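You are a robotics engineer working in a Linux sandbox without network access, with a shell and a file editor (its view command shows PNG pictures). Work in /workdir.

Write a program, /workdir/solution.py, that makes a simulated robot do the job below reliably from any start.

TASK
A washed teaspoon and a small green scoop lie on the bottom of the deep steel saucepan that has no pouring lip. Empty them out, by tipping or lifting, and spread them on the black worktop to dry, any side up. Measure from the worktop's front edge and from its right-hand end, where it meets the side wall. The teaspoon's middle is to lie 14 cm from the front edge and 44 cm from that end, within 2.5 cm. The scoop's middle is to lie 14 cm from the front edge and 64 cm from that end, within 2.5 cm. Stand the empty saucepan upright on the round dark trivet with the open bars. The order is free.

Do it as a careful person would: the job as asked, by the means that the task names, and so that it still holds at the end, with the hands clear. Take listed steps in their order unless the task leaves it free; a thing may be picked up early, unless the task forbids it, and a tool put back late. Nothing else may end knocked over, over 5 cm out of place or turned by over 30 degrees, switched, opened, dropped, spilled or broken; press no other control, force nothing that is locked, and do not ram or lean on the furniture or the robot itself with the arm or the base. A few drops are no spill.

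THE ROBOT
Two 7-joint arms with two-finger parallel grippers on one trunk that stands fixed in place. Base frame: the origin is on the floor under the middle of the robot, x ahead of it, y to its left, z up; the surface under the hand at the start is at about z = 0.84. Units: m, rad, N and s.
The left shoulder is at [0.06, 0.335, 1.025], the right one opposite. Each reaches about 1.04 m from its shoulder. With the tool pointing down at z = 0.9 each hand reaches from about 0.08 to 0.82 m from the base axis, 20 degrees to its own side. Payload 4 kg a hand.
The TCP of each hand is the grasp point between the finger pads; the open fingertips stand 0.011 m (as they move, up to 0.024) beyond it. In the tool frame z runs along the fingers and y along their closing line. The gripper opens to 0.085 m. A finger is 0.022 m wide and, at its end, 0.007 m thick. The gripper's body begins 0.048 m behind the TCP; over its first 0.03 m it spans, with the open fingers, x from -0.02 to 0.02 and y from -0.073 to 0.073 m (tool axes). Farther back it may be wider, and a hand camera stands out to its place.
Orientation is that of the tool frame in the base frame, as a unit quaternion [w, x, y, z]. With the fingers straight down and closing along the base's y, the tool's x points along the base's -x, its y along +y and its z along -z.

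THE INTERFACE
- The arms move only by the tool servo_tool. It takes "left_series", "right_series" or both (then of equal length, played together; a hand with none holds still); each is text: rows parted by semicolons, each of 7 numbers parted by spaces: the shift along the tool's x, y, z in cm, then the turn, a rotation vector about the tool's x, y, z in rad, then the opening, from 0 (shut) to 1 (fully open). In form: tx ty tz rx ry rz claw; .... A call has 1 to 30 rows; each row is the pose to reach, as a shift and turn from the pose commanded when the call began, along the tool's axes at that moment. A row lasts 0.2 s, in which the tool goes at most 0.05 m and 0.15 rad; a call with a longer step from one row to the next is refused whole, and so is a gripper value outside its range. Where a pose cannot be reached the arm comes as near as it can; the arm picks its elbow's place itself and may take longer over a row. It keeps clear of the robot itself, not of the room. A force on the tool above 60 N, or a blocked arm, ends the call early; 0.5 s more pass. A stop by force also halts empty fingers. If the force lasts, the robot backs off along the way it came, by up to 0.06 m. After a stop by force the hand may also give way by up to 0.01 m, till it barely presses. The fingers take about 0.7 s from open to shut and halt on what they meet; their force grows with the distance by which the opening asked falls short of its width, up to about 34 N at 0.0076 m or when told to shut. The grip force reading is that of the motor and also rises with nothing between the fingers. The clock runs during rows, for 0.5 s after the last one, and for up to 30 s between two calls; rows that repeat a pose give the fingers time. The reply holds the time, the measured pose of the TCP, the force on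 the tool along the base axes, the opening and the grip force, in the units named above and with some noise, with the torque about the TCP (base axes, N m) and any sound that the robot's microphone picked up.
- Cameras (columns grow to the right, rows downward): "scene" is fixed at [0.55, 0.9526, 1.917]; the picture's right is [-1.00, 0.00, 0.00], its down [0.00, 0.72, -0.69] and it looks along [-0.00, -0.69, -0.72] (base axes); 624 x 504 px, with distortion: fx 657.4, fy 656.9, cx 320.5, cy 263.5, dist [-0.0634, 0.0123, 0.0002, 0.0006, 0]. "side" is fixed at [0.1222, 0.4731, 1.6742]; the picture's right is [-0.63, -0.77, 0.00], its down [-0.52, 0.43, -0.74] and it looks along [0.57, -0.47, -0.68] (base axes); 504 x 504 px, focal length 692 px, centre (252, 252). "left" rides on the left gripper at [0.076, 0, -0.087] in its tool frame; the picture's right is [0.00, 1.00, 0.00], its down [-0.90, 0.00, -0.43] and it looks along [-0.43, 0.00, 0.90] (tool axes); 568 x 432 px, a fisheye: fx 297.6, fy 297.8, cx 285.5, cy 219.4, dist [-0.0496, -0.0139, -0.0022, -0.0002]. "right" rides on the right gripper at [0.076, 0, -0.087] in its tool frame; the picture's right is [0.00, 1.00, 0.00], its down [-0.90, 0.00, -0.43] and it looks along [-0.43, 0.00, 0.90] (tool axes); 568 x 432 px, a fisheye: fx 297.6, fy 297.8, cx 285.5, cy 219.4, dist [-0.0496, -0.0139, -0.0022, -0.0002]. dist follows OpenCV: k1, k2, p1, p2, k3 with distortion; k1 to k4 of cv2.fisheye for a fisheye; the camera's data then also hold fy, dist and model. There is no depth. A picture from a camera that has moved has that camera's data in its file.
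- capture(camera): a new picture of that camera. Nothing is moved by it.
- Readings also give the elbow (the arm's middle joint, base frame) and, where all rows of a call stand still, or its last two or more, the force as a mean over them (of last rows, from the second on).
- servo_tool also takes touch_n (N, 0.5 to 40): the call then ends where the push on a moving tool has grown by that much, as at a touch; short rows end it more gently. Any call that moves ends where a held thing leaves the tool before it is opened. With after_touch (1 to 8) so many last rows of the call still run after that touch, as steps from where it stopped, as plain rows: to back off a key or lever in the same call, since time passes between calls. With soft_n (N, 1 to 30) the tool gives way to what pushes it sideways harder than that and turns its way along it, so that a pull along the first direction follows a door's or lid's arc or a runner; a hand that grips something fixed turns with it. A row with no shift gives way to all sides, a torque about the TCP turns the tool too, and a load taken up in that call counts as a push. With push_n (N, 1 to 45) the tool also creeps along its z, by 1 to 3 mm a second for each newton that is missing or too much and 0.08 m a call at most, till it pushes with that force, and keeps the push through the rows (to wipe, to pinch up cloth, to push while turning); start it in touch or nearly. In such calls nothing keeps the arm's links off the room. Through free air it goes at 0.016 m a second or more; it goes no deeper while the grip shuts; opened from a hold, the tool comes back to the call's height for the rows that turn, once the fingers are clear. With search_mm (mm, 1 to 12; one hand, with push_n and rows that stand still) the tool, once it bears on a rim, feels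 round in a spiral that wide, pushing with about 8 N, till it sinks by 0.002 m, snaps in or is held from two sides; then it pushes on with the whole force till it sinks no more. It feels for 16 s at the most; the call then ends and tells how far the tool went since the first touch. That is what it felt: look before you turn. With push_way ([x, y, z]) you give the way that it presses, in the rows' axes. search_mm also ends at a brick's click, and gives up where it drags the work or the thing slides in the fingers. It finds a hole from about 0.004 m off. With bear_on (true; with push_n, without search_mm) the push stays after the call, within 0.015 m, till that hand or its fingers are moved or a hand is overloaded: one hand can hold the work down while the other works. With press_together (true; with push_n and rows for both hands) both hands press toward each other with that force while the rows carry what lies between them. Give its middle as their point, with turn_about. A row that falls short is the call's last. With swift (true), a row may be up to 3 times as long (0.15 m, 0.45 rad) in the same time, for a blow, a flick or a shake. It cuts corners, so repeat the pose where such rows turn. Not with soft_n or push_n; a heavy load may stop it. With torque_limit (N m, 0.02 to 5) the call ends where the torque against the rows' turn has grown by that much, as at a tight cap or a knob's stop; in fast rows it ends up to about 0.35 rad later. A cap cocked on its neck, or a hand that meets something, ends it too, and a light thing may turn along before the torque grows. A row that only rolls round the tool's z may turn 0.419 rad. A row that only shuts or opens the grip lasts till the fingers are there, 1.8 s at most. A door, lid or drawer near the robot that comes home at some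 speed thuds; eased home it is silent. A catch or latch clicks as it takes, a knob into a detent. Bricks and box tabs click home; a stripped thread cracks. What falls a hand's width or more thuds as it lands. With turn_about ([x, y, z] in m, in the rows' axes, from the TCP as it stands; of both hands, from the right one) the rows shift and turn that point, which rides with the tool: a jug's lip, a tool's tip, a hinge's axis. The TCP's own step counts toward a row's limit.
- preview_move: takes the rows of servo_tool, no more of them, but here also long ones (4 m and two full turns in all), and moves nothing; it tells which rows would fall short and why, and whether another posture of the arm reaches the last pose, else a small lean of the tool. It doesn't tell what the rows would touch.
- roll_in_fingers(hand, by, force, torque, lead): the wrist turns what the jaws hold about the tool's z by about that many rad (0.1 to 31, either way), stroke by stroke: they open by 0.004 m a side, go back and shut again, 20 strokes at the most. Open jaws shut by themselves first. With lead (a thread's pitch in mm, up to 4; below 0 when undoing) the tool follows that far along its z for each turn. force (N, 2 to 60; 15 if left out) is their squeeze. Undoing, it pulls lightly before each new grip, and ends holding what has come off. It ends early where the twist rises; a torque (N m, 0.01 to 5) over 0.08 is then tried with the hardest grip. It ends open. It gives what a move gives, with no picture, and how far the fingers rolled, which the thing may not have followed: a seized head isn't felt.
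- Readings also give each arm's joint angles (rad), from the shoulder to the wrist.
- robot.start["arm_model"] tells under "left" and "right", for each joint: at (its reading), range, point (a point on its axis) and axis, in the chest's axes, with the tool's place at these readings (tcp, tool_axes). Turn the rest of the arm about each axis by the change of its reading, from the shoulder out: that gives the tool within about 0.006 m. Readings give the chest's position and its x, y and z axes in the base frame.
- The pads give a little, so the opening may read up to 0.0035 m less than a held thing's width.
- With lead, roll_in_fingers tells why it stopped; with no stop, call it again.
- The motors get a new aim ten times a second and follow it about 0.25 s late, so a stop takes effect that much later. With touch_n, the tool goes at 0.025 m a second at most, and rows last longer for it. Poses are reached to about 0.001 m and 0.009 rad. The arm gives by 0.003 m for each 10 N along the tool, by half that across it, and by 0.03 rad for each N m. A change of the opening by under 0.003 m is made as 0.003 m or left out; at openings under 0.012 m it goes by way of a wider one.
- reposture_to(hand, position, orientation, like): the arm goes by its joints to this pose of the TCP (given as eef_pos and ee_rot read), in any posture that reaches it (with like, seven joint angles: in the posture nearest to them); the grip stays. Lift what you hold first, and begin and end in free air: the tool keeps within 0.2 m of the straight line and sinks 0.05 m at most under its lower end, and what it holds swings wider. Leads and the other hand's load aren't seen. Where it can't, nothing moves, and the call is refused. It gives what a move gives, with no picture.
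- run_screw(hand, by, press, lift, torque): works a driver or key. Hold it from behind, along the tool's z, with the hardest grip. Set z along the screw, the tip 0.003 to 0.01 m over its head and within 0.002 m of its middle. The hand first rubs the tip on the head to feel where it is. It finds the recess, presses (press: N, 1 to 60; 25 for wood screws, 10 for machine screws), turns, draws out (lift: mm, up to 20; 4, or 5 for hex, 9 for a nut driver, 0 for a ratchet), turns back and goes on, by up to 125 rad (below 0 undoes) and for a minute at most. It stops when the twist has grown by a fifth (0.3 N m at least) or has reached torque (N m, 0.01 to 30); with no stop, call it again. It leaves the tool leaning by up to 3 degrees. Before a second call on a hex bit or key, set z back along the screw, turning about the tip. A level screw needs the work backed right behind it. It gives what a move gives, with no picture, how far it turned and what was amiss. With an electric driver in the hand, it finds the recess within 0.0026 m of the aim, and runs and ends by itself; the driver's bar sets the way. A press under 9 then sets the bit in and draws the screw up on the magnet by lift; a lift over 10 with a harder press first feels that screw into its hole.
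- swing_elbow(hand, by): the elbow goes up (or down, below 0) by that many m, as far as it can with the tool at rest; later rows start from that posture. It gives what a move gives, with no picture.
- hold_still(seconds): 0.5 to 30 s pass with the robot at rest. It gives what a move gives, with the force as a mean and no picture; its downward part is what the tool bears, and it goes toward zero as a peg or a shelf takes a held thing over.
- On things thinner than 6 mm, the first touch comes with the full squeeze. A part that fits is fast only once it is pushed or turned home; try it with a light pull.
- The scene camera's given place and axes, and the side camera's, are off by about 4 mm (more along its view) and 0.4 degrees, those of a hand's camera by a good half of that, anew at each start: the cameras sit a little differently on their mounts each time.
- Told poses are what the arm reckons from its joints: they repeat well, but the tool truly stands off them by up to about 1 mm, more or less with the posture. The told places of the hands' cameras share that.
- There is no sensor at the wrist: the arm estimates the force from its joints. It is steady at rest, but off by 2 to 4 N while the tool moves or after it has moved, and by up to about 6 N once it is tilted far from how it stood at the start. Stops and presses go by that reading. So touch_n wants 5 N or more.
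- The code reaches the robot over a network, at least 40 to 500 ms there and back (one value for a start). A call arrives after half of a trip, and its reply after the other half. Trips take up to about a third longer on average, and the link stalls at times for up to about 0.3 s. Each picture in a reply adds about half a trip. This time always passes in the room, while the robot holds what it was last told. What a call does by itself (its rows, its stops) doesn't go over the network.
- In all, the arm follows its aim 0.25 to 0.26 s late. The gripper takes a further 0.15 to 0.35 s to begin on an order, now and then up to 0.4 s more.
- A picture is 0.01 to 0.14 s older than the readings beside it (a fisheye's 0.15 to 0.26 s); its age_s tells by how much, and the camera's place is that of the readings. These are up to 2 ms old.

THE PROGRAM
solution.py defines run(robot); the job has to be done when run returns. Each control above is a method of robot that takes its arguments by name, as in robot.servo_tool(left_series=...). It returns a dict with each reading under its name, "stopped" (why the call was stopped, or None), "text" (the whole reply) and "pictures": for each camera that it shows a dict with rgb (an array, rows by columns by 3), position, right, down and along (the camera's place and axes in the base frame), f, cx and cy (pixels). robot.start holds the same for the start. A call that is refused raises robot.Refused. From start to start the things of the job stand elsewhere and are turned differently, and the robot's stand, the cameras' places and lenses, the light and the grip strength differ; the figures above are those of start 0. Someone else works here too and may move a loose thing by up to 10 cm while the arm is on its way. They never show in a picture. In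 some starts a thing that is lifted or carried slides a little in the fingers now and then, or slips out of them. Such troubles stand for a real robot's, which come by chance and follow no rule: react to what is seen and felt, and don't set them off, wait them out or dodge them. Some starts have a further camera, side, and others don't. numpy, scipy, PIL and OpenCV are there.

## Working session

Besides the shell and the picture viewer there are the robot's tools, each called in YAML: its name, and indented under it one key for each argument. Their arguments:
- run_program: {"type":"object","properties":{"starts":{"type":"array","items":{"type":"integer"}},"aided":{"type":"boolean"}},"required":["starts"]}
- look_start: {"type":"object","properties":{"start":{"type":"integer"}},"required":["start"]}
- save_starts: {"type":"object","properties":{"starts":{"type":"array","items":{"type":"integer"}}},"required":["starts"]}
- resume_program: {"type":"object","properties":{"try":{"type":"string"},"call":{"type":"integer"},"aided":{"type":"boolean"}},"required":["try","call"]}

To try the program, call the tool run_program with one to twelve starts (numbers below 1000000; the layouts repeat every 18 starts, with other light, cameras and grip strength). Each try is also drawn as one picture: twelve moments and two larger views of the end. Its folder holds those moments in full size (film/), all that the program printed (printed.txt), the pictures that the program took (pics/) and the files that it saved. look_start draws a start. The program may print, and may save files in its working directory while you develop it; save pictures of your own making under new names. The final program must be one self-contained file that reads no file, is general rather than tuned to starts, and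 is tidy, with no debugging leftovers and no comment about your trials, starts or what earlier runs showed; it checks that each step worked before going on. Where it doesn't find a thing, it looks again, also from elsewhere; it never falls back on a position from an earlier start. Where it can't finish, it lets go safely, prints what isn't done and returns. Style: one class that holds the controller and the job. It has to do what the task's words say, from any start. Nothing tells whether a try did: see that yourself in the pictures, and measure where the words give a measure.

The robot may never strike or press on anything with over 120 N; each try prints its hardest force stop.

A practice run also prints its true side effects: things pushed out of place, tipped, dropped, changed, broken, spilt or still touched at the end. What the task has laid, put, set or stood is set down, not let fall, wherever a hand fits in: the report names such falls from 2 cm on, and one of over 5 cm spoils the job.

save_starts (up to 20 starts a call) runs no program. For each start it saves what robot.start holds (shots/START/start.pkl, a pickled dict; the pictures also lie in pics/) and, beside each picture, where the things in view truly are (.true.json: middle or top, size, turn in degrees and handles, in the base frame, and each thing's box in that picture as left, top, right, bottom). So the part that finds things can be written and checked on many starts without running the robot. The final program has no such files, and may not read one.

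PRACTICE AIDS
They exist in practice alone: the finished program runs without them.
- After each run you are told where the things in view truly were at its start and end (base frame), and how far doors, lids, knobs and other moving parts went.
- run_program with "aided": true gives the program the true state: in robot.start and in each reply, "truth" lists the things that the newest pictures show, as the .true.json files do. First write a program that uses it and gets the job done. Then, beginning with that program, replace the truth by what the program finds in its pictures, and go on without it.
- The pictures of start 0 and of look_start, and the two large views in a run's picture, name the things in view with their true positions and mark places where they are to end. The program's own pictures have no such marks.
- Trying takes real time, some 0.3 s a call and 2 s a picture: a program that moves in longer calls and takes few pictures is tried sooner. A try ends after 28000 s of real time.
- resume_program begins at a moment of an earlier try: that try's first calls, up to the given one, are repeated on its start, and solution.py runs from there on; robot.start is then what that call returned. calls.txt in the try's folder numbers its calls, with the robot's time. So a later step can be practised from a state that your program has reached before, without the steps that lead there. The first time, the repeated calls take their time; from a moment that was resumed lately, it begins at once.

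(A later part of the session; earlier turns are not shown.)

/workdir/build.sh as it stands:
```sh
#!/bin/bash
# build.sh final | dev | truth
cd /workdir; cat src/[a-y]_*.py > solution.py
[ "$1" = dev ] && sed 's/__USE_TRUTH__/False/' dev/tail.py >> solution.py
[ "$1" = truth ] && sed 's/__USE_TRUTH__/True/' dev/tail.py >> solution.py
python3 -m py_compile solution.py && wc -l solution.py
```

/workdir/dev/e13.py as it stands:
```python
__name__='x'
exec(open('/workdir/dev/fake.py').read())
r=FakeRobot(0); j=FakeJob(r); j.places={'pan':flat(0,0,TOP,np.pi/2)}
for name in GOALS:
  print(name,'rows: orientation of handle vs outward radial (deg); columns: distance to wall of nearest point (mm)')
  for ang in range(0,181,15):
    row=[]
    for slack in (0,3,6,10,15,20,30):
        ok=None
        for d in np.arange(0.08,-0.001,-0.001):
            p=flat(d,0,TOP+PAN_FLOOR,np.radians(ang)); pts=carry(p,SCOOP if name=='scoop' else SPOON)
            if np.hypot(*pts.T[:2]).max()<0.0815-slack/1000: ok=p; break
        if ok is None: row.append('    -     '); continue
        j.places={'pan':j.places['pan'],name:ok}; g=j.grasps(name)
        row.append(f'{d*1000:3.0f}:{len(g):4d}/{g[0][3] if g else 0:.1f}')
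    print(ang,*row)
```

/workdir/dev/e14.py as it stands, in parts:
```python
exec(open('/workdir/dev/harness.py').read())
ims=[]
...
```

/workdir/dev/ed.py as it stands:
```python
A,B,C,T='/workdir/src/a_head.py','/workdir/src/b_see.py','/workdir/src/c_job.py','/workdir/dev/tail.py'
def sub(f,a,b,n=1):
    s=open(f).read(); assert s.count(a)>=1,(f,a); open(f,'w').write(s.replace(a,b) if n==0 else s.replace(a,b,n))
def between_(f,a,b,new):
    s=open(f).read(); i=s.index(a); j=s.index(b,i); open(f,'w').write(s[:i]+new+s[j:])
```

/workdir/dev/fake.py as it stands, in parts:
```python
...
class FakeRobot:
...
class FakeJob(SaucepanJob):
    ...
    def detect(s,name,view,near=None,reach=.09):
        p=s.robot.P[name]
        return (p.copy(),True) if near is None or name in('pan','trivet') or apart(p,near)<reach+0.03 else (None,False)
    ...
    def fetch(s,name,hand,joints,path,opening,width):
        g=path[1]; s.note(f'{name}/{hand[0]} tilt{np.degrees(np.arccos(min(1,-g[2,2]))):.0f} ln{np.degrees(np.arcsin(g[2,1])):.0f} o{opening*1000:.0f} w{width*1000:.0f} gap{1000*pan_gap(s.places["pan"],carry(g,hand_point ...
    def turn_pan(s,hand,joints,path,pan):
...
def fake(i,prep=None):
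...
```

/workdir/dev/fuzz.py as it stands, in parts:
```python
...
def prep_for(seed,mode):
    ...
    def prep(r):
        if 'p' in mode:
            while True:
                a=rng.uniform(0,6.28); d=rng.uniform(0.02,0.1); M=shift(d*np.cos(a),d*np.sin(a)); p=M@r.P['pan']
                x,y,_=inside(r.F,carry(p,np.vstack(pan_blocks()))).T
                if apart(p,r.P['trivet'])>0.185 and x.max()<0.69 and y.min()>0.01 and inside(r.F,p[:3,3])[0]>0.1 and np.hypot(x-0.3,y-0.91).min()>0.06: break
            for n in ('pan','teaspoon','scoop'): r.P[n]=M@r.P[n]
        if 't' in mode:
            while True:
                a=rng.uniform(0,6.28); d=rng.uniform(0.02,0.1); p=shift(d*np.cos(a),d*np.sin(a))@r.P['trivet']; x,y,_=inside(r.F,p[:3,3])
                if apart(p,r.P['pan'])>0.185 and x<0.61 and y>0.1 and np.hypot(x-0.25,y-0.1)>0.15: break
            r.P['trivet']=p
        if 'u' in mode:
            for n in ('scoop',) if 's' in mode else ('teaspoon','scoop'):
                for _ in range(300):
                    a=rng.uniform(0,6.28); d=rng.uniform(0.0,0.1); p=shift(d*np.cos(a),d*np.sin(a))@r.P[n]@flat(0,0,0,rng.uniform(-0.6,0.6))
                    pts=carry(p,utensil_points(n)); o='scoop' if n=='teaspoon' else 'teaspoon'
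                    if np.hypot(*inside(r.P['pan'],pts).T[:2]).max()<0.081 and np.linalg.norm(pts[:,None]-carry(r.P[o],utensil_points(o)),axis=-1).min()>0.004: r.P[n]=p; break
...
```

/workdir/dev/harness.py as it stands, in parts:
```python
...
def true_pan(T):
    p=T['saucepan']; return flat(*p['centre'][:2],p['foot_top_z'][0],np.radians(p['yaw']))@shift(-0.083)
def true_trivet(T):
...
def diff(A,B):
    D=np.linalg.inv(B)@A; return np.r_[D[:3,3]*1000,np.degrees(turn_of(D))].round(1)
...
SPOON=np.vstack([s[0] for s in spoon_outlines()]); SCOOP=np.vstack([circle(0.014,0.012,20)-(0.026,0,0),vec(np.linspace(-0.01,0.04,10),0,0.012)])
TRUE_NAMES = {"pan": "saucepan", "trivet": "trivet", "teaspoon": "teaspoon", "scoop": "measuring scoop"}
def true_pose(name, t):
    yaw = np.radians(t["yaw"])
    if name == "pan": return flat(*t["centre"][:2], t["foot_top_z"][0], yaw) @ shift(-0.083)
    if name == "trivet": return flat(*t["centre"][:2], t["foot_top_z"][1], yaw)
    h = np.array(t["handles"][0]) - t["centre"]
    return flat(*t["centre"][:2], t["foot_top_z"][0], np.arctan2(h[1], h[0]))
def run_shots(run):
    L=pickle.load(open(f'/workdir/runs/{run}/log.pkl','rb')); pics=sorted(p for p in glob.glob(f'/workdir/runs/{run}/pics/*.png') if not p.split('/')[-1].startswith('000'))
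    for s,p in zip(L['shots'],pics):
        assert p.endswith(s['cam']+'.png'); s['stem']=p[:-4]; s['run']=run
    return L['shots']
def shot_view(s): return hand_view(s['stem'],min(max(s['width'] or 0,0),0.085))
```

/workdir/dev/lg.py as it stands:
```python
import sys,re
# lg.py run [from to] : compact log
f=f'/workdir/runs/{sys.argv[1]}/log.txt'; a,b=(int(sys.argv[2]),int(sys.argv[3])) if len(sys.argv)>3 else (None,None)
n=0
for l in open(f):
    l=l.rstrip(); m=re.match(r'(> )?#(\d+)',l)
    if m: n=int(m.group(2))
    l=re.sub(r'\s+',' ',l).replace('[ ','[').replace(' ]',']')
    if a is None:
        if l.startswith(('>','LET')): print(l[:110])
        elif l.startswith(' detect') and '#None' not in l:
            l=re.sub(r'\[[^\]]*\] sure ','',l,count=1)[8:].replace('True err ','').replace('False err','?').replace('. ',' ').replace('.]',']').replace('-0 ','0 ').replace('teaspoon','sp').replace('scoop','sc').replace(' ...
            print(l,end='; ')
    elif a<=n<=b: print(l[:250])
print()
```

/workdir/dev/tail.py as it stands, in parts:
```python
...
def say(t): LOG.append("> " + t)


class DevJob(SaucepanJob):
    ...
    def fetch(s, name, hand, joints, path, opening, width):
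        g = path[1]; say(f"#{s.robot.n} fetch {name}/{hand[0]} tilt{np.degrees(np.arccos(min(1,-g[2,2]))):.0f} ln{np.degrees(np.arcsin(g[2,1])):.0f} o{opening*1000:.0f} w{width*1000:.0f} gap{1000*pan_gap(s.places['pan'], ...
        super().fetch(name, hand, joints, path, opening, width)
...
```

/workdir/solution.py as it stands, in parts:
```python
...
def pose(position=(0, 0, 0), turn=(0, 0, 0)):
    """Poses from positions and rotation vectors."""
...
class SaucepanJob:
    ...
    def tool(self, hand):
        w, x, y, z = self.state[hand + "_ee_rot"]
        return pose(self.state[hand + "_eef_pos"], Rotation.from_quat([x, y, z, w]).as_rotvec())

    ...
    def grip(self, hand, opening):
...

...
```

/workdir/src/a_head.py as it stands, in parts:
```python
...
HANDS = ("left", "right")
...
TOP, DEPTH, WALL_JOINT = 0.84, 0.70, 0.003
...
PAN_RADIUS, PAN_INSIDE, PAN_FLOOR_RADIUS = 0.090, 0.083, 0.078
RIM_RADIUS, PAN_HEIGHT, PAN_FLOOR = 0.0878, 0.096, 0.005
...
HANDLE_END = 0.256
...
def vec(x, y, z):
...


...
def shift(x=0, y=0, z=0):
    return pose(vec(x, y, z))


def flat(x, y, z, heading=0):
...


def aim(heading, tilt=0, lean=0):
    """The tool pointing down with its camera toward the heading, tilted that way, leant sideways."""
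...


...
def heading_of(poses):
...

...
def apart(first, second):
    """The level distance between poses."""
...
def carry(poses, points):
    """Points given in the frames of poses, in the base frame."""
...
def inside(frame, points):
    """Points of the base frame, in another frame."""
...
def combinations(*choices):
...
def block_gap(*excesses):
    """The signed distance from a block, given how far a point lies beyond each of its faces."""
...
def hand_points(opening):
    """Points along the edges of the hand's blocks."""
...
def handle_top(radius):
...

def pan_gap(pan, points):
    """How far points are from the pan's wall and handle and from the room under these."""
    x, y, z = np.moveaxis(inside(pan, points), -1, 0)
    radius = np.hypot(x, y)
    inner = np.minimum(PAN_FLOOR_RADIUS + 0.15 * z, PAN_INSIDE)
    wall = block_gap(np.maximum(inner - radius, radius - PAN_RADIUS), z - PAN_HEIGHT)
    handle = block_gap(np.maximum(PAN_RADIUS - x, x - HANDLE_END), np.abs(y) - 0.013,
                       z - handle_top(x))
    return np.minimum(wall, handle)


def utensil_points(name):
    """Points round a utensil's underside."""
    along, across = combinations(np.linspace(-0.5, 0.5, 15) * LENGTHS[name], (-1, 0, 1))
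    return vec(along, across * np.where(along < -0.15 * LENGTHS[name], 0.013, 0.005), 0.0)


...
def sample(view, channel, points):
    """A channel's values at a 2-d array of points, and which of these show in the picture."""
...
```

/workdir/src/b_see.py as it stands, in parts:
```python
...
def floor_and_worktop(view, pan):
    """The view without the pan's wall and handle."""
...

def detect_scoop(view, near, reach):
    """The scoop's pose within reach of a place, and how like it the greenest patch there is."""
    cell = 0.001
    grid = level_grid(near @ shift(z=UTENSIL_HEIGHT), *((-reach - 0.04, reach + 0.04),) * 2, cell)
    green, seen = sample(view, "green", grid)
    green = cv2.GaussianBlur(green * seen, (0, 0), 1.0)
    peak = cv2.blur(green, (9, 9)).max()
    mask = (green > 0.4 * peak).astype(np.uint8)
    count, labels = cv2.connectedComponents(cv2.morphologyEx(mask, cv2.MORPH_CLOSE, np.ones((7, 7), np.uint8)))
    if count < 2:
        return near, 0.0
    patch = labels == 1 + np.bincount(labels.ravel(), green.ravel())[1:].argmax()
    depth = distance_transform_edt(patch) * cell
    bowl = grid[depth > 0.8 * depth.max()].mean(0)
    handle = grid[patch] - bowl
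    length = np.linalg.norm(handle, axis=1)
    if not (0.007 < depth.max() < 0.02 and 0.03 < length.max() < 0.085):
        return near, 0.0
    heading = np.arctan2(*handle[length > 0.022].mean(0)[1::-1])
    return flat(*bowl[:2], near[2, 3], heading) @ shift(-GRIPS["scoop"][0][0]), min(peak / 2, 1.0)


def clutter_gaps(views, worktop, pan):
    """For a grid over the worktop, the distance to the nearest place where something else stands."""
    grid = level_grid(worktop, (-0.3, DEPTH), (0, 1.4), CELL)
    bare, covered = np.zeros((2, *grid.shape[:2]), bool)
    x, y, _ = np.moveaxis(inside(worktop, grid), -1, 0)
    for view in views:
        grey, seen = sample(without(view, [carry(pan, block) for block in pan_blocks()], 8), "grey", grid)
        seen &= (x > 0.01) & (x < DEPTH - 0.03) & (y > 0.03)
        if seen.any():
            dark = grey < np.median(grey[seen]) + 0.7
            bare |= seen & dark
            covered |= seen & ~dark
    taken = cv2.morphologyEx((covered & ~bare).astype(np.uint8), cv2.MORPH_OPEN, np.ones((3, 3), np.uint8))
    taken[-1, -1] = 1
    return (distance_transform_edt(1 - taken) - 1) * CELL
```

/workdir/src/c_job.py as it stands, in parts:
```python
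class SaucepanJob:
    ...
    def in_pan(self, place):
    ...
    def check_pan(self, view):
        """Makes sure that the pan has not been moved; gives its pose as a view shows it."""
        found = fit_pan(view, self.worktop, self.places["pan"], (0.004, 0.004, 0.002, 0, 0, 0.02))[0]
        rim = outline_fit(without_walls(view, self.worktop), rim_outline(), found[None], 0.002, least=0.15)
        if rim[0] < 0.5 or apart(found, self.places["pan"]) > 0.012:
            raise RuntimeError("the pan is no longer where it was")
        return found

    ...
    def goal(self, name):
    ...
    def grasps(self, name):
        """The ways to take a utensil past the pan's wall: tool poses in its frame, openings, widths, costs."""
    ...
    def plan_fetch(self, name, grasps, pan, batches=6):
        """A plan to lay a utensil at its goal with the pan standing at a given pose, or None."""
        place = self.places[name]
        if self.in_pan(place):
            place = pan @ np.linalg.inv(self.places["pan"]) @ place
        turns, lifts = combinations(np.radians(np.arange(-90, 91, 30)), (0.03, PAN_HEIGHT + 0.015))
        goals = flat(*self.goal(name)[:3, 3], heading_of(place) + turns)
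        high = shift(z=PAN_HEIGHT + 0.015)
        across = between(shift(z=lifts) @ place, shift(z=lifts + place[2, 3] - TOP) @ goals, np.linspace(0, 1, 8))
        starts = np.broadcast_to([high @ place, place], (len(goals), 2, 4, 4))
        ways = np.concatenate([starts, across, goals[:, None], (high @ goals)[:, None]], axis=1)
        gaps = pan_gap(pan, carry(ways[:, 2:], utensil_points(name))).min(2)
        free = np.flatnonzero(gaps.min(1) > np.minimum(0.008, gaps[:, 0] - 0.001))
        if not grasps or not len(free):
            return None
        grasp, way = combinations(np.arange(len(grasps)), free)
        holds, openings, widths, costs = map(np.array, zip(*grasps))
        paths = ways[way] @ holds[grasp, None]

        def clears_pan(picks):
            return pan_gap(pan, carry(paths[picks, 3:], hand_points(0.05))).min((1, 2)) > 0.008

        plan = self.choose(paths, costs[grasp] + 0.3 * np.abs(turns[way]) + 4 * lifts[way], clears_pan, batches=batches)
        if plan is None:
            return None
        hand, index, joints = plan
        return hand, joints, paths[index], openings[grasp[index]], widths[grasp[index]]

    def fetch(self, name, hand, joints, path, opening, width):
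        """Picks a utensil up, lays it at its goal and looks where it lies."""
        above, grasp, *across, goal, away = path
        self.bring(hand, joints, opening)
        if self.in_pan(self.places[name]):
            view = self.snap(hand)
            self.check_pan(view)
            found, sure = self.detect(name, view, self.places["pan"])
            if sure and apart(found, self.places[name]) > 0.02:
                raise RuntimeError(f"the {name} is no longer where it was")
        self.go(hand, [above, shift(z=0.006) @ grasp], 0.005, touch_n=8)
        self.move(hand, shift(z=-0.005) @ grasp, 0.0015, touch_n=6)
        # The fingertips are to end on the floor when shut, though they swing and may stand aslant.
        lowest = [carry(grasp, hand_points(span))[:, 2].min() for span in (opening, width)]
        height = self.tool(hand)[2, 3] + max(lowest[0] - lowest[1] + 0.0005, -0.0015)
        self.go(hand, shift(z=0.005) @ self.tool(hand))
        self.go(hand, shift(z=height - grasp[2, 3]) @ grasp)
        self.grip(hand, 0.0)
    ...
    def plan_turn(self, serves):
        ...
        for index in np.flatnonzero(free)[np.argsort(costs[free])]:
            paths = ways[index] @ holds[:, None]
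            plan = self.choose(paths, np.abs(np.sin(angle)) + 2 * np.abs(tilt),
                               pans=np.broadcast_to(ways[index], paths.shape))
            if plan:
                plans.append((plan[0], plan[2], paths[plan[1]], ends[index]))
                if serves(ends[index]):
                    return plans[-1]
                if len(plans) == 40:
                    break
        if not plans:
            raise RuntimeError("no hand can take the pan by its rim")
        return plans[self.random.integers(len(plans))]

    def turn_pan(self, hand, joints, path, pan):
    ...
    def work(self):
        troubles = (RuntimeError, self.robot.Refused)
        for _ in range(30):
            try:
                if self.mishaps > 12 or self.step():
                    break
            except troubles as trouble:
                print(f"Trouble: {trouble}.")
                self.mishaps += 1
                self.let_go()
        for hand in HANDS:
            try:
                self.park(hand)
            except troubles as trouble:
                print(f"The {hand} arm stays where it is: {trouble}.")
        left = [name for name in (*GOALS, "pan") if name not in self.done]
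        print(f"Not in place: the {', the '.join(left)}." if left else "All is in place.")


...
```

View /tmp/m.png

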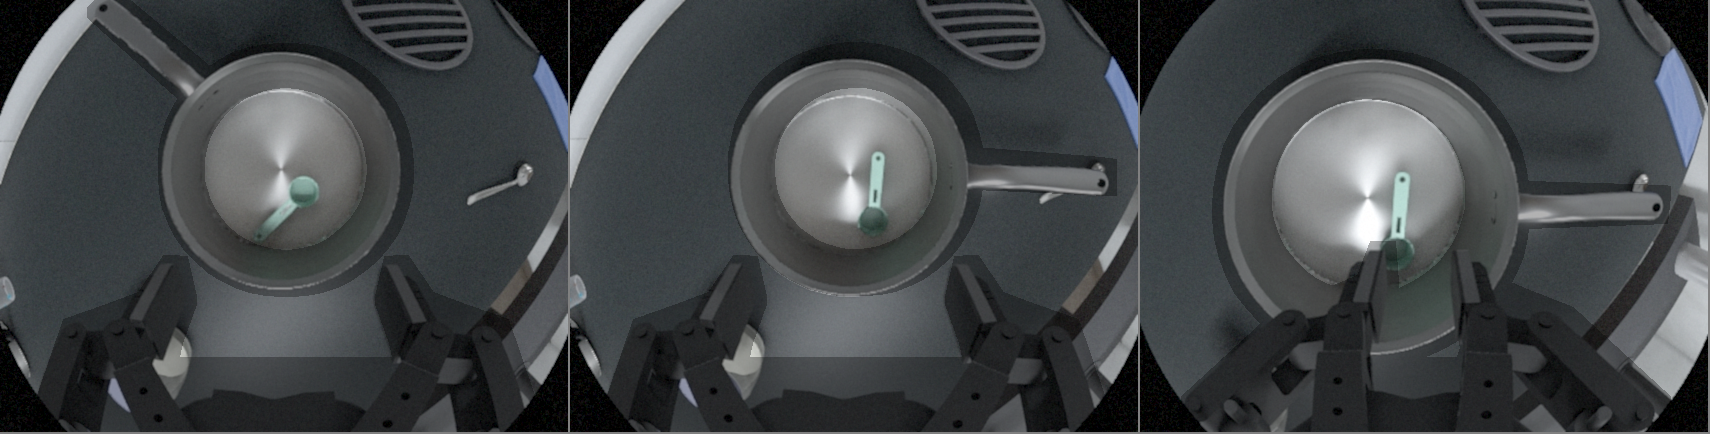

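```bash
cd /workdir && cat > /tmp/ed1.py <<'EOF'
exec(open('/workdir/dev/ed.py').read())
between_(A,'# Where a utensil can be taken','def vec','''# Where a utensil can be taken: the place along it, its width there, the greatest height of the
# fingertips, the greatest skew of the jaws, and a cost.
GRIPS = {
    "teaspoon": [(0.01, 0.007, 0.008, 0.15, 0.0), (-0.01, 0.005, 0.008, 0.15, 0.3),
                 (0.03, 0.008, 0.008, 0.15, 0.5)],
    "scoop": [(-0.026, 0.028, 0.012, 0.6, 0.0), (0.003, 0.012, 0.012, 0.15, 0.5)],
}


''')
between_(C,'        for along, width, skew, price in GRIPS[name]:','    def plan_fetch','''        for along, width, highest, skew, price in GRIPS[name]:
            for offset, slack in [(offset, 0.009 + abs(offset)) for offset in np.arange(-2, 3) * 0.006] + [(0, 0.005)]:
                opening = width + 2 * slack
                flip, twist, tilt, lean = combinations((0, np.pi), np.linspace(-skew, skew, 5 if skew > 0.3 else 3),
                                                       *[np.radians(np.arange(-36, 37, 6))] * 2)
                holds = flat(along, 0, 0.008, flip + twist) @ shift(y=offset) @ aim(0, tilt, lean)
                points, shut = hand_points(opening), hand_points(width)
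                lowest = np.minimum(*(carry(holds, part)[..., 2].min(1) for part in (points, shut)))
                holds = holds @ shift(z=(lowest - 0.001) / -holds[:, 2, 2])
                tips = carry(holds, vec(0, 0, shut[:, 2].max())[None])[:, 0, 2]
                placed = carry(place @ holds, points)
                gaps = pan_gap(pan, placed).min(1)
                costs = (price + 0.6 * np.abs(tilt) + 1.5 * np.abs(lean) + 0.6 * np.abs(twist)
                         + 25 * abs(offset) + 150 * (0.011 - gaps).clip(0) + 150 * max(0.009 - slack, 0))
                for other in others:
                    nearest = np.linalg.norm(placed[:, points[:, 2] > 0.015, None] - other, axis=-1).min((1, 2))
                    costs += 150 * (0.012 - nearest).clip(0)
                keep = (gaps > 0.002) & (tips < highest)
                found += [(hold, opening, width, cost) for hold, cost in zip(holds[keep], costs[keep])]
        found.sort(key=lambda grasp: grasp[-1])
        return [grasp for grasp in found if grasp[-1] < found[0][-1] + 1.3]

''')
EOF
python3 /tmp/ed1.py; python3 dev/e13.py | tail -14; cat > dev/e15.py <<'EOF'
exec(open('/workdir/dev/harness.py').read())
import inspect
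src=open('/workdir/src/b_see.py').read(); i=src.index('def detect_scoop'); j=src.index('def clutter_gaps')
exec(src[i:j].replace("    if not (0.007","    DBG[:]=[depth.max(),length.max(),peak]\n    if not (0.007")); DBG=[]
rows=[]
for run in sorted(os.path.basename(p) for p in glob.glob('/workdir/runs/01[289]_*')) if (os:=__import__('os')) else []:
    try: S=run_shots(run)
    except Exception as e: continue
    for s in S:
        t=s['truth'].get('measuring scoop')
        if not t or s['cam'] not in HANDS or 'saucepan' not in s['truth'] or not s['why'].startswith(('look','fetch')): continue
        P=true_pose('scoop',t); v=shot_view(s)
        if np.linalg.norm((v['place']-P[:3,3])[:2])>0.12: continue
        v=floor_and_worktop(v,true_pose('pan',s['truth']['saucepan'])); DBG[:]=[0,0,0]
        f,sc=detect_scoop(v,flat(*P[:3,3]),0.09); d=diff(f,P)
        rows.append((*DBG,np.hypot(*d[:2]),abs(d[5]),sc))
R=np.array(rows); good=(R[:,3]<7)&(R[:,4]<8)&(R[:,5]>0)
print(len(R),good.sum(),'depth',np.percentile(R[good,0],[0,5,50,95,100]),'len',np.percentile(R[good,1],[0,5,50,95,100]),'peak',np.percentile(R[good,2],[0,50,100])); print(R[~good].round(4))
EOF
python3 dev/e15.py
```

```text
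scoop rows: orientation of handle vs outward radial (deg); columns: distance to wall of nearest point (mm)
0  41: 287/0.0  38: 299/0.0  35: 308/0.0  31: 313/0.0  26: 338/0.0  21: 329/0.0  11: 340/0.0
15  42: 319/0.2  39: 372/0.2  36: 373/0.1  32: 374/0.1  27: 365/0.0  21: 349/0.0  11: 330/0.0
30  44: 295/0.3  41: 329/0.3  38: 369/0.3  34: 369/0.2  28: 393/0.2  23: 423/0.2  12: 359/0.1
45  48: 208/0.5  44: 259/0.5  41: 331/0.5  37: 292/0.3  31: 378/0.3  26: 432/0.3  14: 433/0.2
60  53: 156/1.2  50: 200/1.1  47: 238/1.0  42: 286/0.8  36: 296/0.5  30: 311/0.4  18: 411/0.3
75  61:  31/1.7  57:  64/1.8  54: 109/1.8  49: 169/1.2  43: 207/0.9  37: 275/0.7  23: 370/0.4
90  62:  45/1.5  59:  67/1.6  55:  76/1.9  51:  99/1.4  45: 171/1.1  39: 223/0.8  27: 351/0.6
105  55:  73/1.5  52:  93/1.3  49: 118/1.2  45: 181/1.2  39: 195/0.8  33: 238/0.7  21: 384/0.4
120  50: 134/1.2  47: 138/1.2  44: 176/1.1  39: 248/1.0  34: 201/0.6  28: 287/0.6  17: 359/0.3
135  46: 150/1.0  43: 185/1.0  40: 207/0.9  36: 277/0.9  30: 285/0.6  25: 283/0.4  14: 319/0.3
150  43: 176/0.9  40: 187/0.9  37: 220/0.8  33: 271/0.8  28: 231/0.5  23: 259/0.4  12: 349/0.3
165  42: 174/0.8  39: 180/0.8  36: 192/0.7  32: 268/0.7  27: 231/0.5  21: 278/0.4  11: 283/0.2
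180  41: 154/0.6  38: 143/0.6  35: 181/0.6  31: 220/0.6  26: 158/0.3  21: 199/0.2  11: 247/0.1
102 99 depth [0.0132 0.0144 0.015  0.0165 0.0168] len [0.058  0.0589 0.0659 0.0693 0.0702] peak [2.5837 2.9778 3.427 ]
[[  0.044    0.0778   0.3592   0.      48.6      0.    ]
 [  0.0071   0.0479   2.822   20.5    167.5      1.    ]
 [  0.0071   0.0497   2.765   17.9694 168.7      1.    ]]
```

```bash
cd /workdir && cat > /tmp/ed1.py <<'EOF'
exec(open('/workdir/dev/ed.py').read())
sub(B,'0.007 < depth.max() < 0.02 and 0.03 < length.max() < 0.085','0.0085 < depth.max() < 0.02 and 0.035 < length.max() < 0.085')
sub(C,'''            found, sure = self.detect(name, view, self.places["pan"])
            if sure and apart(found, self.places[name]) > 0.02:''','''            found, sure = self.detect(name, view, self.places["pan"])
            shown = sample(view, "grey", carry(self.places[name][None], utensil_points(name)))[1].all()
            if sure and shown and apart(found, self.places[name]) > 0.02:''')
EOF
python3 /tmp/ed1.py; cat > dev/e13.py <<'EOF'
__name__='x'
exec(open('/workdir/dev/fake.py').read())
r=FakeRobot(0); j=FakeJob(r); j.places={'pan':flat(0,0,TOP,np.pi/2)}
name='scoop'
for ang in (60,75,90,105):
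    for slack in (0,6):
        for d in np.arange(0.08,-0.001,-0.001):
            p=flat(d,0,TOP+PAN_FLOOR,np.radians(ang)); pts=carry(p,SCOOP)
            if np.hypot(*pts.T[:2]).max()<0.0815-slack/1000: break
        j.places={'pan':j.places['pan'],name:p}; t=time.time(); G=j.grasps(name); t=time.time()-t
        print(ang,slack,f'{t:.1f}s',' | '.join(f"{h[:3,3].round(3)*1000} t{np.degrees(np.arcsin(h[2,0])):.0f} l{np.degrees(np.arcsin(h[2,1])):.0f} o{o*1000:.0f} w{w*1000:.0f} g{1000*pan_gap(j.places['pan'],carry(p@h,hand_points(o))).min():.0f} c{c:.1f}" for h,o,w,c in G[:6:2]))
EOF
python3 dev/e13.py
```

```text
60 0 0.6s [-26.  11.  33.] t0 l24 o46 w28 g7 c1.2 | [-26.  17.  34.] t0 l-24 o58 w28 g7 c1.3 | [-24.  17.  33.] t18 l17 o58 w28 g9 c1.4
60 6 0.5s [-26.  10.  33.] t12 l-18 o46 w28 g11 c1.0 | [-24.  12.  33.] t18 l-17 o46 w28 g14 c1.0 | [-26.  10.  33.] t12 l18 o46 w28 g10 c1.2
75 0 0.5s [-30.  -5.  26.] t6 l0 o58 w28 g2 c1.7 | [-33. -14.  29.] t18 l-6 o70 w28 g3 c1.8 | [-30. -14.  29.] t-12 l-6 o70 w28 g4 c2.0
75 6 0.6s [-2. 12. 33.] t12 l23 o30 w12 g7 c1.8 | [ 0. 18. 34.] t6 l24 o42 w12 g7 c1.9 | [ 3. 18. 34.] t6 l24 o42 w12 g8 c1.9
90 0 0.6s [-30. -12.  27.] t12 l0 o70 w28 g4 c1.5 | [-22. -13.  27.] t0 l6 o70 w28 g4 c1.7 | [-25.  -4.  28.] t-6 l6 o58 w28 g2 c1.9
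90 6 0.6s [-21. -16.  29.] t0 l12 o70 w28 g4 c1.9 | [-22. -14.  29.] t12 l6 o70 w28 g2 c1.9 | [-30. -14.  29.] t-12 l6 o70 w28 g2 c1.9
105 0 0.7s [-26. -14.  27.] t0 l6 o70 w28 g4 c1.5 | [-33. -10.  27.] t-12 l0 o70 w28 g3 c1.7 | [ 6. 18. 34.] t6 l-24 o42 w12 g8 c1.8
105 6 0.6s [ 6. 11. 33.] t6 l-24 o30 w12 g12 c1.2 | [ 7. 11. 33.] t6 l-24 o30 w12 g11 c1.3 | [ 6. 18. 34.] t6 l-24 o42 w12 g14 c1.3
```

```bash
cd /workdir && cat > /tmp/ed1.py <<'EOF'
exec(open('/workdir/dev/ed.py').read())
between_(A,'def pan_gap(','def utensil_points','''def pan_gap(pan, points, within=False):
    """How far points are from the pan and the room under it; from its wall, if they reach within."""
    x, y, z = np.moveaxis(inside(pan, points), -1, 0)
    radius = np.hypot(x, y)
    inner = np.minimum(PAN_FLOOR_RADIUS + 0.15 * z, PAN_INSIDE)
    body = block_gap(inner - radius if within else radius - PAN_RADIUS, z - PAN_HEIGHT)
    handle = block_gap(np.maximum(PAN_RADIUS - x, x - HANDLE_END), np.abs(y) - 0.013,
                       z - handle_top(x))
    return np.minimum(body, handle)


''')
sub(C,'gaps = pan_gap(pan, placed).min(1)','gaps = pan_gap(pan, placed, self.in_pan(place)).min(1)')
sub(C,'''        place = self.places[name]
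        if self.in_pan(place):
            place = pan @ np.linalg.inv(self.places["pan"]) @ place
        turns, lifts = combinations(np.radians(np.arange(-90, 91, 30)), (0.03, PAN_HEIGHT + 0.015))
        goals = flat(*self.goal(name)[:3, 3], heading_of(place) + turns)
        high = shift(z=PAN_HEIGHT + 0.015)
''','''        place, lifts = self.places[name], [PAN_HEIGHT + 0.015, 0.03]
        high = shift(z=lifts[0])
        if self.in_pan(place):
            place, lifts = pan @ np.linalg.inv(self.places["pan"]) @ place, lifts[:1]
        turns, lifts = combinations(np.radians(np.arange(-90, 91, 30)), lifts)
        goals = flat(*self.goal(name)[:3, 3], heading_of(place) + turns)
''')
sub(T,"pan_gap(s.places['pan'],carry(g,hand_points(opening)))","pan_gap(s.places['pan'],carry(g,hand_points(opening)),s.in_pan(g))")
sub('/workdir/dev/fake.py','pan_gap(s.places["pan"],carry(g,hand_points(opening)))','pan_gap(s.places["pan"],carry(g,hand_points(opening)),s.in_pan(g))')
sub('/workdir/dev/e13.py','hand_points(o)))','hand_points(o)),True)')
EOF
python3 /tmp/ed1.py; python3 dev/e13.py
```

```text
60 0 0.6s [-26.  11.  33.] t0 l24 o46 w28 g6 c1.3 | [-26.  17.  34.] t0 l-24 o58 w28 g7 c1.4 | [-24.  17.  33.] t18 l17 o58 w28 g9 c1.4
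60 6 0.7s [-26.  10.  33.] t12 l-18 o46 w28 g11 c1.0 | [-24.  12.  33.] t18 l-17 o46 w28 g14 c1.0 | [-26.  10.  33.] t12 l18 o46 w28 g10 c1.2
75 0 0.7s [-29.  23.  32.] t24 l-16 o70 w28 g3 c2.5 | [-2. 14. 32.] t6 l30 o22 w12 g4 c3.0 | [-3. 13. 33.] t18 l23 o22 w12 g3 c3.1
75 6 0.6s [-2. 12. 33.] t12 l23 o30 w12 g7 c1.8 | [ 0. 18. 34.] t6 l24 o42 w12 g7 c1.9 | [ 3. 18. 34.] t6 l24 o42 w12 g8 c1.9
90 0 0.6s [ 0. 14. 32.] t6 l30 o22 w12 g5 c2.9 | [ 3. 14. 32.] t6 l-30 o22 w12 g5 c3.0 | [-2. 14. 32.] t6 l30 o22 w12 g4 c3.1
90 6 0.7s [ 3. 18. 34.] t6 l24 o42 w12 g7 c2.0 | [ 3. 17. 33.] t0 l24 o42 w12 g6 c2.1 | [ 3. 23. 34.] t0 l-24 o54 w12 g7 c2.1
105 0 0.6s [ 6. 18. 34.] t6 l-24 o42 w12 g8 c1.8 | [ 7. 12. 33.] t12 l-23 o30 w12 g8 c1.8 | [ 6. 11. 33.] t6 l-24 o30 w12 g6 c1.9
105 6 0.6s [ 6. 11. 33.] t6 l-24 o30 w12 g12 c1.2 | [ 7. 11. 33.] t6 l-24 o30 w12 g11 c1.3 | [ 6. 18. 34.] t6 l-24 o42 w12 g14 c1.3
```

```bash
cd /workdir && cat > dev/sab.py <<'EOF'


MODE = "__MODE__"
_Dev = DevJob
class DevJob(_Dev):
    offs = [(0.03, 0.0), (-0.03, 0.10), (-0.13, 0.03), (0.0, -0.06), (-0.06, 0.06)]
    blind = False
    drops = 0
    def plan_carry(s, pan, batches=6):
        if "B" in MODE and batches == 6 and s.offs and not s.blind:
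            true = s.places["trivet"]; s.places["trivet"] = shift(*s.offs[0]) @ true
            plan = super().plan_carry(pan, batches)
            if plan:
                say(f"SABOTAGE trivet belief off by {s.offs[0]}"); s.offs = s.offs[1:]; s.blind = True
            else:
                s.places["trivet"] = true
            return plan
        return super().plan_carry(pan, batches)
    def spot_trivet(s, view, pan):
        if s.blind: s.places["pan"] = pan; return False
        return super().spot_trivet(view, pan)
    def carry_pan(s, *a):
        try: super().carry_pan(*a)
        finally: s.blind = False
    def grasps(s, name):
        if "A" in MODE and name == "scoop" and s.in_pan(s.places[name]) and s.mishaps < 2:
            real = s.places[name]; pan = s.places["pan"]
            # grasps as if the scoop lay along the wall, on its nearer side
            side = np.sign(inside(real, pan[:3, 3])[1])
            s.places["pan"] = flat(*(real @ shift(-0.004, side * 0.061))[:2, 3], pan[2, 3], heading_of(pan))
            found = super().grasps(name); s.places["pan"] = pan
            return [g for g in found if pan_gap(pan, carry(real @ g[0], hand_points(g[1])), True).min() > 0.003]
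        return super().grasps(name)
    def move(s, hand, targets, step=0.03, **o):
        if "C" in MODE and step == 0.002 and sys._getframe(1).f_code.co_name == "fetch" and s.drops % 3 < 2:
            s.drops += 1; say("SABOTAGE drop")
            T = shift(0.03, 0.0, 0.07) @ s.tool(hand)
            super().move(hand, [T, T @ pose(turn=(0.9 * (-1) ** s.drops, 0, 0))], 0.02)
            s.grip(hand, 0.06); super().move(hand, shift(z=0.03) @ T, 0.02)
            raise RuntimeError("sabotage drop")
        if "C" in MODE and step == 0.002 and sys._getframe(1).f_code.co_name == "fetch": s.drops += 1
        return super().move(hand, targets, step, **o)
EOF
cat >> build.sh <<'EOF'
if [ "$1" = sab ]; then sed 's/__USE_TRUTH__/False/' dev/tail.py >> solution.py; sed "s/__MODE__/$2/" dev/sab.py >> solution.py; python3 -m py_compile solution.py; fi
EOF
./build.sh sab AB; tail -3 solution.py
```

```text
1279 solution.py
            raise RuntimeError("sabotage drop")
        if "C" in MODE and step == 0.002 and sys._getframe(1).f_code.co_name == "fetch": s.drops += 1
        return super().move(hand, targets, step, **o)
```

run_program:
  starts: [7,5]
  aided: true

```text
start 7: the program ran to its end; ended at 546 s after 251 calls; force stops 0; side effects: none; picture: runs/020_start7/film.png
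truly, at the start (base frame, m): teaspoon middle [0.76, 0.1, 0.852], turned -90.0 degrees; black stone worktop top [0.74, 0.35, 0.84], turned -90.0 degrees; measuring scoop middle [0.71, 0.126, 0.854], turned -90.0 degrees; saucepan middle [0.823, 0.1, 0.889], turned 0.0 degrees; trivet middle [0.778, -0.16, 0.849], turned -116.0 degrees; dish cloth middle [0.503, -0.387, 0.843], its own corners [[0.419, -0.298, 0.843], [0.414, -0.466, 0.843], [0.582, -0.474, 0.844], [0.587, -0.305, 0.843]], 100% lying open; kettle plug middle [0.526, -0.507, 1.028], turned -180.0 degrees; side wall socket switch middle [0.572, -0.517, 1.04], turned to 0.0 degrees (shut 0.0, open 10.0); kettle base middle [0.67, -0.415, 0.852], turned -28.0 degrees
truly, at the end (base frame, m): teaspoon middle [0.541, -0.104, 0.847], turned -93.0 degrees; measuring scoop middle [0.535, 0.101, 0.849], turned 99.0 degrees; saucepan middle [0.704, -0.123, 0.907], turned 154.0 degrees; trivet middle [0.778, -0.16, 0.849], turned -117.0 degrees; kettle plug middle [0.526, -0.507, 1.028], turned -180.0 degrees; side wall socket switch middle [0.572, -0.517, 1.04], turned to 0.0 degrees (shut 0.0, open 10.0); dish cloth middle [0.503, -0.387, 0.843], its own corners [[0.419, -0.298, 0.843], [0.414, -0.466, 0.843], [0.582, -0.474, 0.844], [0.587, -0.305, 0.843]], 100% lying open; kettle base middle [0.67, -0.415, 0.852], turned -28.0 degrees; jar lid middle [0.695, 0.358, 0.943], turned -90.0 degrees; kettle cord middle [0.684, -0.508, 0.864]
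truly, parts that move: side wall socket switch turns from 0 (shut) to 10 (open) degrees: 0 at the start, 0 to 0 on the way, 0 at the end; top drawer slides from 0 (shut) to 567 (open) mm: 0 at the start, 0 to 0 on the way, 0 at the end; left food cupboard door turns from 0 (shut) to 108 (open) degrees: 0 at the start, 0 to 0 on the way, 0 at the end
Trouble: the left hand stopped short (stopped in row 4 (left hand): the held thing left the tool; the commanded pose is now the measured one).
All is in place.

start 5: the program ran to its end; ended at 927 s after 398 calls; force stops 0; side effects: none; picture: runs/020_start5/film.png
truly, at the start (base frame, m): teaspoon middle [0.76, 0.1, 0.852], turned -90.0 degrees; black stone worktop top [0.74, 0.35, 0.84], turned -90.0 degrees; measuring scoop middle [0.71, 0.126, 0.854], turned -90.0 degrees; saucepan middle [0.823, 0.1, 0.889], turned 0.0 degrees; trivet middle [0.887, -0.171, 0.849], turned 25.0 degrees
truly, at the end (base frame, m): teaspoon middle [0.538, -0.1, 0.847], turned -90.0 degrees; measuring scoop middle [0.535, 0.101, 0.849], turned 171.0 degrees; saucepan middle [0.815, -0.214, 0.907], turned -150.0 degrees; trivet middle [0.887, -0.171, 0.849], turned 25.0 degrees; kettle plug middle [0.526, -0.507, 1.028], turned 180.0 degrees; side wall socket switch middle [0.572, -0.517, 1.04], turned to 0.0 degrees (shut 0.0, open 10.0); dish cloth middle [0.503, -0.388, 0.843], its own corners [[0.419, -0.298, 0.843], [0.413, -0.467, 0.843], [0.582, -0.474, 0.844], [0.587, -0.305, 0.843]], 100% lying open; kettle base middle [0.67, -0.415, 0.852], turned -28.0 degrees; jar lid middle [0.695, 0.358, 0.943], turned -90.0 degrees; kettle cord middle [0.684, -0.509, 0.864]
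truly, parts that move: side wall socket switch turns from 0 (shut) to 10 (open) degrees: 0 at the start, 0 to 0 on the way, 0 at the end; top drawer slides from 0 (shut) to 567 (open) mm: 0 at the start, 0 to 0 on the way, 0 at the end; second drawer slides from 0 (shut) to 567 (open) mm: 0 at the start, 0 to 0 on the way, 0 at the end; left food cupboard door turns from 0 (shut) to 108 (open) degrees: 0 at the start, 0 to 0 on the way, 0 at the end
Trouble: the fingers missed the scoop.
Trouble: the pan is no longer where it was.
Trouble: the right hand stopped short (stopped in row 8 (right hand): the held thing left the tool; the commanded pose is now the measured one).
All is in place.
```

```bash
cd /workdir && for s in 7 5; do echo "== $s"; python3 dev/lg.py 020_start$s | sed -E 's/sag [^;]*; //g; s/tr #[0-9]+ [^;]*; //g' | cut -c1-330; done
```

```text
== 7
pan #7 [-2 1 3 0]; PAN z0.840 tilt0/0; sp #7 [1 -2 0 -3]; sc #7 [2 0 0 0]; > #7 fetch teaspoon/l tilt13 ln-12 o25 w7 gap12
ck #11 0.97 4; sp #11 [6 -1 0 0]; sp #24 [6 -4 0 -0]; pan #26 [0 4 -1 -0]; PAN z0.840 tilt0/0; sc #26 [4 -1 0 -0]; > #26 turn/l at-170 tilt12 by-133 to[0.74 0.104]
ck #29 0.98 8; ck #31 0.96 6; pan #43 [-3 -2 -2 1]; PAN z0.840 tilt0/0; sc #43 [-1 4 0 -1]; > #43 turn/l at-150 tilt12 by35 to[0.742 0.111]
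ck #46 0.90 2; ck #48 0.95 5; pan #58 [-3 -2 0 -0]; PAN z0.840 tilt0/0; sc #58 [-1 4 0 -0]; > #58 turn/l at-150 tilt12 by-49 to[0.735 0.117]
ck #61 0.94 2; ck #63 0.78 1; pan #74 [-3 -2 -1 -1]; PAN z0.840 tilt0/0; sc #74 [-2 3 0 -0]; > #74 fetch scoop/l tilt25 ln-24 o22 w12 gap4
ck #77 0.98 4; sc #77 [4 4 0 3]; sc #90 [-4 2 0 0]; pan #92 [-3 -3 -1 0]; PAN z0.840 tilt0/0; > SABOTAGE trivet belief off by (0.03, 0.0)
> #92 carry/l by-40
ck #95 0.97 4; ck #97 0.94 6; pan #118 [0 -2 4 0]; ring #118 0.14 [-128 89]; ring #120 0.94 [0 -1]; PAN z0.858 tilt0/0; > SABOTAGE trivet belief off by (-0.03, 0.1)
> #120 carry/l by0
ck #123 0.95 3; ck #125 0.92 3; pan #142 [-4 2 53 -1]; ring #142 0.92 [1 -3]; ring #144 0.77 [2 2]; PAN z0.855 tilt11/12; > SABOTAGE trivet belief off by (-0.13, 0.03)
> #144 carry/r by-8
ck #149 0.80 8; ck #151 0.78 9; pan #166 [-8 0 43 -0]; ring #166 0.92 [6 -0]; ring #170 0.84 [0 3]; PAN z0.851 tilt8/9; > SABOTAGE trivet belief off by (0.0, -0.06)
> #170 carry/l by0
ck #175 0.94 2; ck #177 0.87 3; pan #195 [0 -1 3 0]; ring #195 0.38 [3 5]; ring #199 0.96 [1 1]; PAN z0.858 tilt0/0; > SABOTAGE trivet belief off by (-0.06, 0.06)
> #199 carry/l by0
ck #204 0.95 4; ck #206 0.90 3; > #210 STOP stopped in row 4 (left hand): the held thing left the tool; the commanded pose is now the measured
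LET GO the left hand stopped short (stopped in row 4 (left hand): the held thing left the tool; the commanded 
pan #216 [-1 -2 3 0]; ring #216 0.26 [-205 -229]; ring #220 0.93 [2 0]; PAN z0.858 tilt0/0; > #220 carry/l by0
ck #225 0.95 3; ck #227 0.92 4; pan #240 [0 -2 4 2]; ring #240 0.20 [-15 -109]; ring #244 0.94 [0 3]; PAN z0.858 tilt0/0; sp #248 [2 -7 0 -6]; sc #250 [-1 3 0 1]; 
== 5
pan #7 [-2 1 3 0]; PAN z0.840 tilt0/0; sp #7 [1 1 0 0]; sc #7 [1 1 0 -0]; > #7 fetch teaspoon/l tilt13 ln-12 o25 w7 gap13
ck #11 0.97 4; sp #11 [-3 -2 0 -3]; sp #24 [-1 -2 0 -3]; pan #26 [0 0 2 -1]; PAN z0.840 tilt0/0; sc #26 [0 0 0 -0]; > #26 turn/l at-170 tilt12 by-133 to[0.74 0.1]
ck #29 0.97 2; ck #31 0.96 1; pan #42 [0 0 2 -0]; PAN z0.840 tilt0/0; sc #42 [1 0 0 1]; > #42 fetch scoop/l tilt31 ln-30 o22 w12 gap5
ck #45 0.96 2; sc #45 [-1 1 0 2]; LET GO the fingers missed the scoop
pan #57 [0 0 2 -0]; PAN z0.840 tilt0/0; sc #57 [1 4 16 -10]; > #57 turn/l at-50 tilt0 by-35 to[0.74 0.044]
ck #60 0.92 3; ck #62 0.57 7; pan #72 [0 1 2 -0]; PAN z0.840 tilt0/0; sc #72 [2 4 16 -7]; > #72 turn/l at-50 tilt0 by-7 to[0.701 -0.011]
ck #75 0.92 3; ck #77 0.82 0; pan #88 [-1 2 2 -0]; PAN z0.840 tilt0/0; sc #88 [2 4 16 -11]; > #88 turn/l at-110 tilt12 by49 to[0.752 0.053]
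ck #91 0.90 2; ck #93 0.91 7; pan #104 [0 -1 2 1]; PAN z0.840 tilt0/0; sc #104 [1 0 0 1]; > #104 turn/l at-150 tilt12 by-7 to[0.709 0.054]
ck #107 0.92 1; ck #109 0.91 8; pan #119 [1 0 2 -0]; PAN z0.840 tilt0/0; sc #119 [1 0 0 0]; > #119 turn/l at-50 tilt0 by-35 to[0.756 0.118]
ck #122 0.97 2; ck #124 0.90 3; pan #134 [0 0 2 -0]; PAN z0.840 tilt0/0; sc #134 [2 0 0 -1]; > #134 turn/l at-70 tilt12 by7 to[0.806 0.122]
ck #137 0.98 2; ck #139 0.79 2; pan #149 [1 0 2 1]; PAN z0.840 tilt0/0; sc #149 [2 0 0 -2]; > #149 turn/l at-50 tilt12 by-7 to[0.766 0.185]
ck #152 0.97 2; ck #154 0.93 1; pan #163 [0 1 2 0]; PAN z0.840 tilt0/0; sc #163 [2 0 0 -3]; > #163 turn/l at-50 tilt12 by7 to[0.815 0.248]
ck #166 0.98 2; ck #168 0.92 1; pan #178 [0 -1 2 1]; PAN z0.840 tilt0/0; sc #178 [1 0 0 0]; > #178 turn/l at-110 tilt12 by7 to[0.813 0.191]
ck #181 0.96 2; ck #183 0.92 2; pan #193 [1 0 2 0]; PAN z0.840 tilt0/0; sc #193 [3 0 0 -1]; > #193 turn/l at-110 tilt12 by35 to[0.811 0.135]
ck #196 0.97 2; ck #198 0.83 8; pan #208 [1 -1 2 1]; PAN z0.840 tilt0/0; sc #208 [1 0 0 -1]; > #208 turn/l at-50 tilt12 by-21 to[0.769 0.139]
ck #211 0.95 2; ck #213 0.46 2; LET GO the pan is no longer where it was
pan #219 [0 -1 2 1]; PAN z0.840 tilt0/0; sc #219 [2 0 0 -1]; > #219 fetch scoop/l tilt24 ln0 o30 w12 gap14
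ck #222 0.99 1; sc #222 [-1 0 0 -1]; sc #235 [0 0 0 -1]; pan #237 [1 -1 3 -0]; PAN z0.840 tilt0/0; > SABOTAGE trivet belief off by (0.03, 0.0)
> #237 carry/r by-24
ck #241 0.96 3; ck #243 0.89 3; pan #265 [3 0 2 -0]; ring #265 0.50 [-3 1]; ring #268 0.93 [-1 -0]; PAN z0.858 tilt0/0; > SABOTAGE trivet belief off by (-0.03, 0.1)
> #268 carry/r by8
ck #272 0.94 1; ck #274 0.90 1; pan #293 ? [-1 -2 20 -2]; pan #296 [1 8 21 1]; ring #296 0.61 [0 -5]; ring #298 0.37 [-40 109]; PAN z0.852 tilt9/10; > SABOTAGE trivet belief off by (-0.13, 0.03)
> #298 carry/r by-16
ck #302 0.93 3; ck #304 0.94 2; > #306 STOP stopped in row 8 (right hand): the held thing left the tool; the commanded pose is now the measure
LET GO the right hand stopped short (stopped in row 8 (right hand): the held thing left the tool; the commande
pan #311 -; pan #313 [-3 4 27 -0]; ring #313 0.70 [1 -2]; ring #315 0.51 [2 -4]; PAN z0.854 tilt10/11; > SABOTAGE trivet belief off by (0.0, -0.06)
> #315 carry/r by-16
ck #320 0.86 4; ck #322 0.89 3; pan #339 [4 0 3 -0]; ring #339 0.33 [-4 5]; ring #341 0.94 [-1 5]; PAN z0.858 tilt0/0; > SABOTAGE trivet belief off by (-0.06, 0.06)
> #341 carry/r by8
ck #346 0.91 1; ck #348 0.91 1; pan #364 [0 4 34 -2]; ring #364 0.92 [0 -1]; ring #366 0.42 [-56 76]; PAN z0.857 tilt13/13; > #366 carry/r by-8
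ck #371 0.93 7; ck #373 0.90 8; pan #391 [0 -3 3 1]; ring #391 0.17 [-171 -65]; ring #393 0.94 [-3 2]; PAN z0.858 tilt0/0; sp #395 [1 0 0 0]; sc #397 [0 1 0 -2]; 
```

```bash
cd /workdir && cat > /tmp/ed1.py <<'EOF'
exec(open('/workdir/dev/ed.py').read())
sub(C,'''                if len(plans) == 40:
                    break
''','')
sub(C,'        return plans[self.random.integers(len(plans))]\n','        self.mishaps += 1\n        return plans[self.random.integers(len(plans))]\n')
sub(C,'grasp[-1] < found[0][-1] + 1.3]','grasp[-1] < found[0][-1] + 1.3 + 0.2 * self.mishaps]')
sub(C,'rim[0] < 0.5 or','rim[0] < 0.4 or')
F='/workdir/dev/fuzz.py'
sub(F,"        if 'u' in mode:","""        if 'w' in mode:
            while True:
                a=rng.uniform(0,6.28); ang=rng.choice([-1,1])*np.radians(rng.uniform(65,115)); sl=rng.uniform(0,0.008)
                for d in np.arange(0.08,0,-0.001):
                    p=r.P['pan']@flat(0,0,PAN_FLOOR,a)@flat(d,0,0,ang)
                    if np.hypot(*inside(r.P['pan'],carry(p,SCOOP)).T[:2]).max()<0.0815-sl: break
                if np.linalg.norm(carry(p,utensil_points('scoop'))[:,None]-carry(r.P['teaspoon'],utensil_points('teaspoon')),axis=-1).min()>0.004: r.P['scoop']=p; break
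        if 'u' in mode:""")
EOF
python3 /tmp/ed1.py; ./build.sh sab C; (OMP_NUM_THREADS=1 timeout 550 python3 dev/fuzz.py w 0 18 > /tmp/f1.txt 2>&1 &) ; OMP_NUM_THREADS=1 timeout 550 python3 dev/fuzz.py w 18 36 > /tmp/f2.txt 2>&1; sleep 20; cat /tmp/f1.txt /tmp/f2.txt | cut -c1-150
```

```text
1278 solution.py
0 w ok tsTc ['T182', 'cpu5']
1 w ok tTsc ['T182', 'cpu6']
2 w ok tTsc ['T190', 'cpu6']
3 w ok tTsc ['T187', 'cpu6']
4 w ok tsTc ['T188', 'cpu5']
5 w ok tsTc ['T182', 'cpu5']
6 w ok tTsc ['T185', 'cpu6']
7 w ok tsTc ['T184', 'cpu5']
8 w ok tTsc ['T188', 'cpu6']
9 w ok tsTc ['T180', 'cpu5']
10 w ok tsTc ['T188', 'cpu5']
11 w ok tTsc ['T182', 'cpu6']
12 w ok tTsc ['T184', 'cpu5']
13 w ok tsTc ['T197', 'cpu6']
14 w ok tTsc ['T186', 'cpu6']
15 w ok tsTc ['T186', 'cpu5']
16 w ok tsTc ['T187', 'cpu5']
17 w ok tsTc ['T184', 'cpu5']
18 w ok tTsc ['T184', 'cpu7']
19 w ok tTsc ['T182', 'cpu6']
20 w ok tTsc ['T190', 'cpu6']
21 w ok tsTc ['T186', 'cpu5']
22 w ok tTsc ['T185', 'cpu6']
23 w ok tTsc ['T183', 'cpu6']
24 w ok tTsc ['T185', 'cpu6']
25 w ok tsTc ['T185', 'cpu5']
26 w ok tTsc ['T185', 'cpu6']
27 w ok tsTc ['T178', 'cpu5']
28 w ok tsTc ['T188', 'cpu5']
29 w ok tsTc ['T181', 'cpu5']
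30 w ok tTsc ['T185', 'cpu6']
31 w ok tsTc ['T189', 'cpu6']
32 w ok tTsc ['T188', 'cpu6']
33 w ok tTsc ['T189', 'cpu6']
34 w ok tsTc ['T190', 'cpu5']
35 w ok tsTc ['T184', 'cpu5']
```

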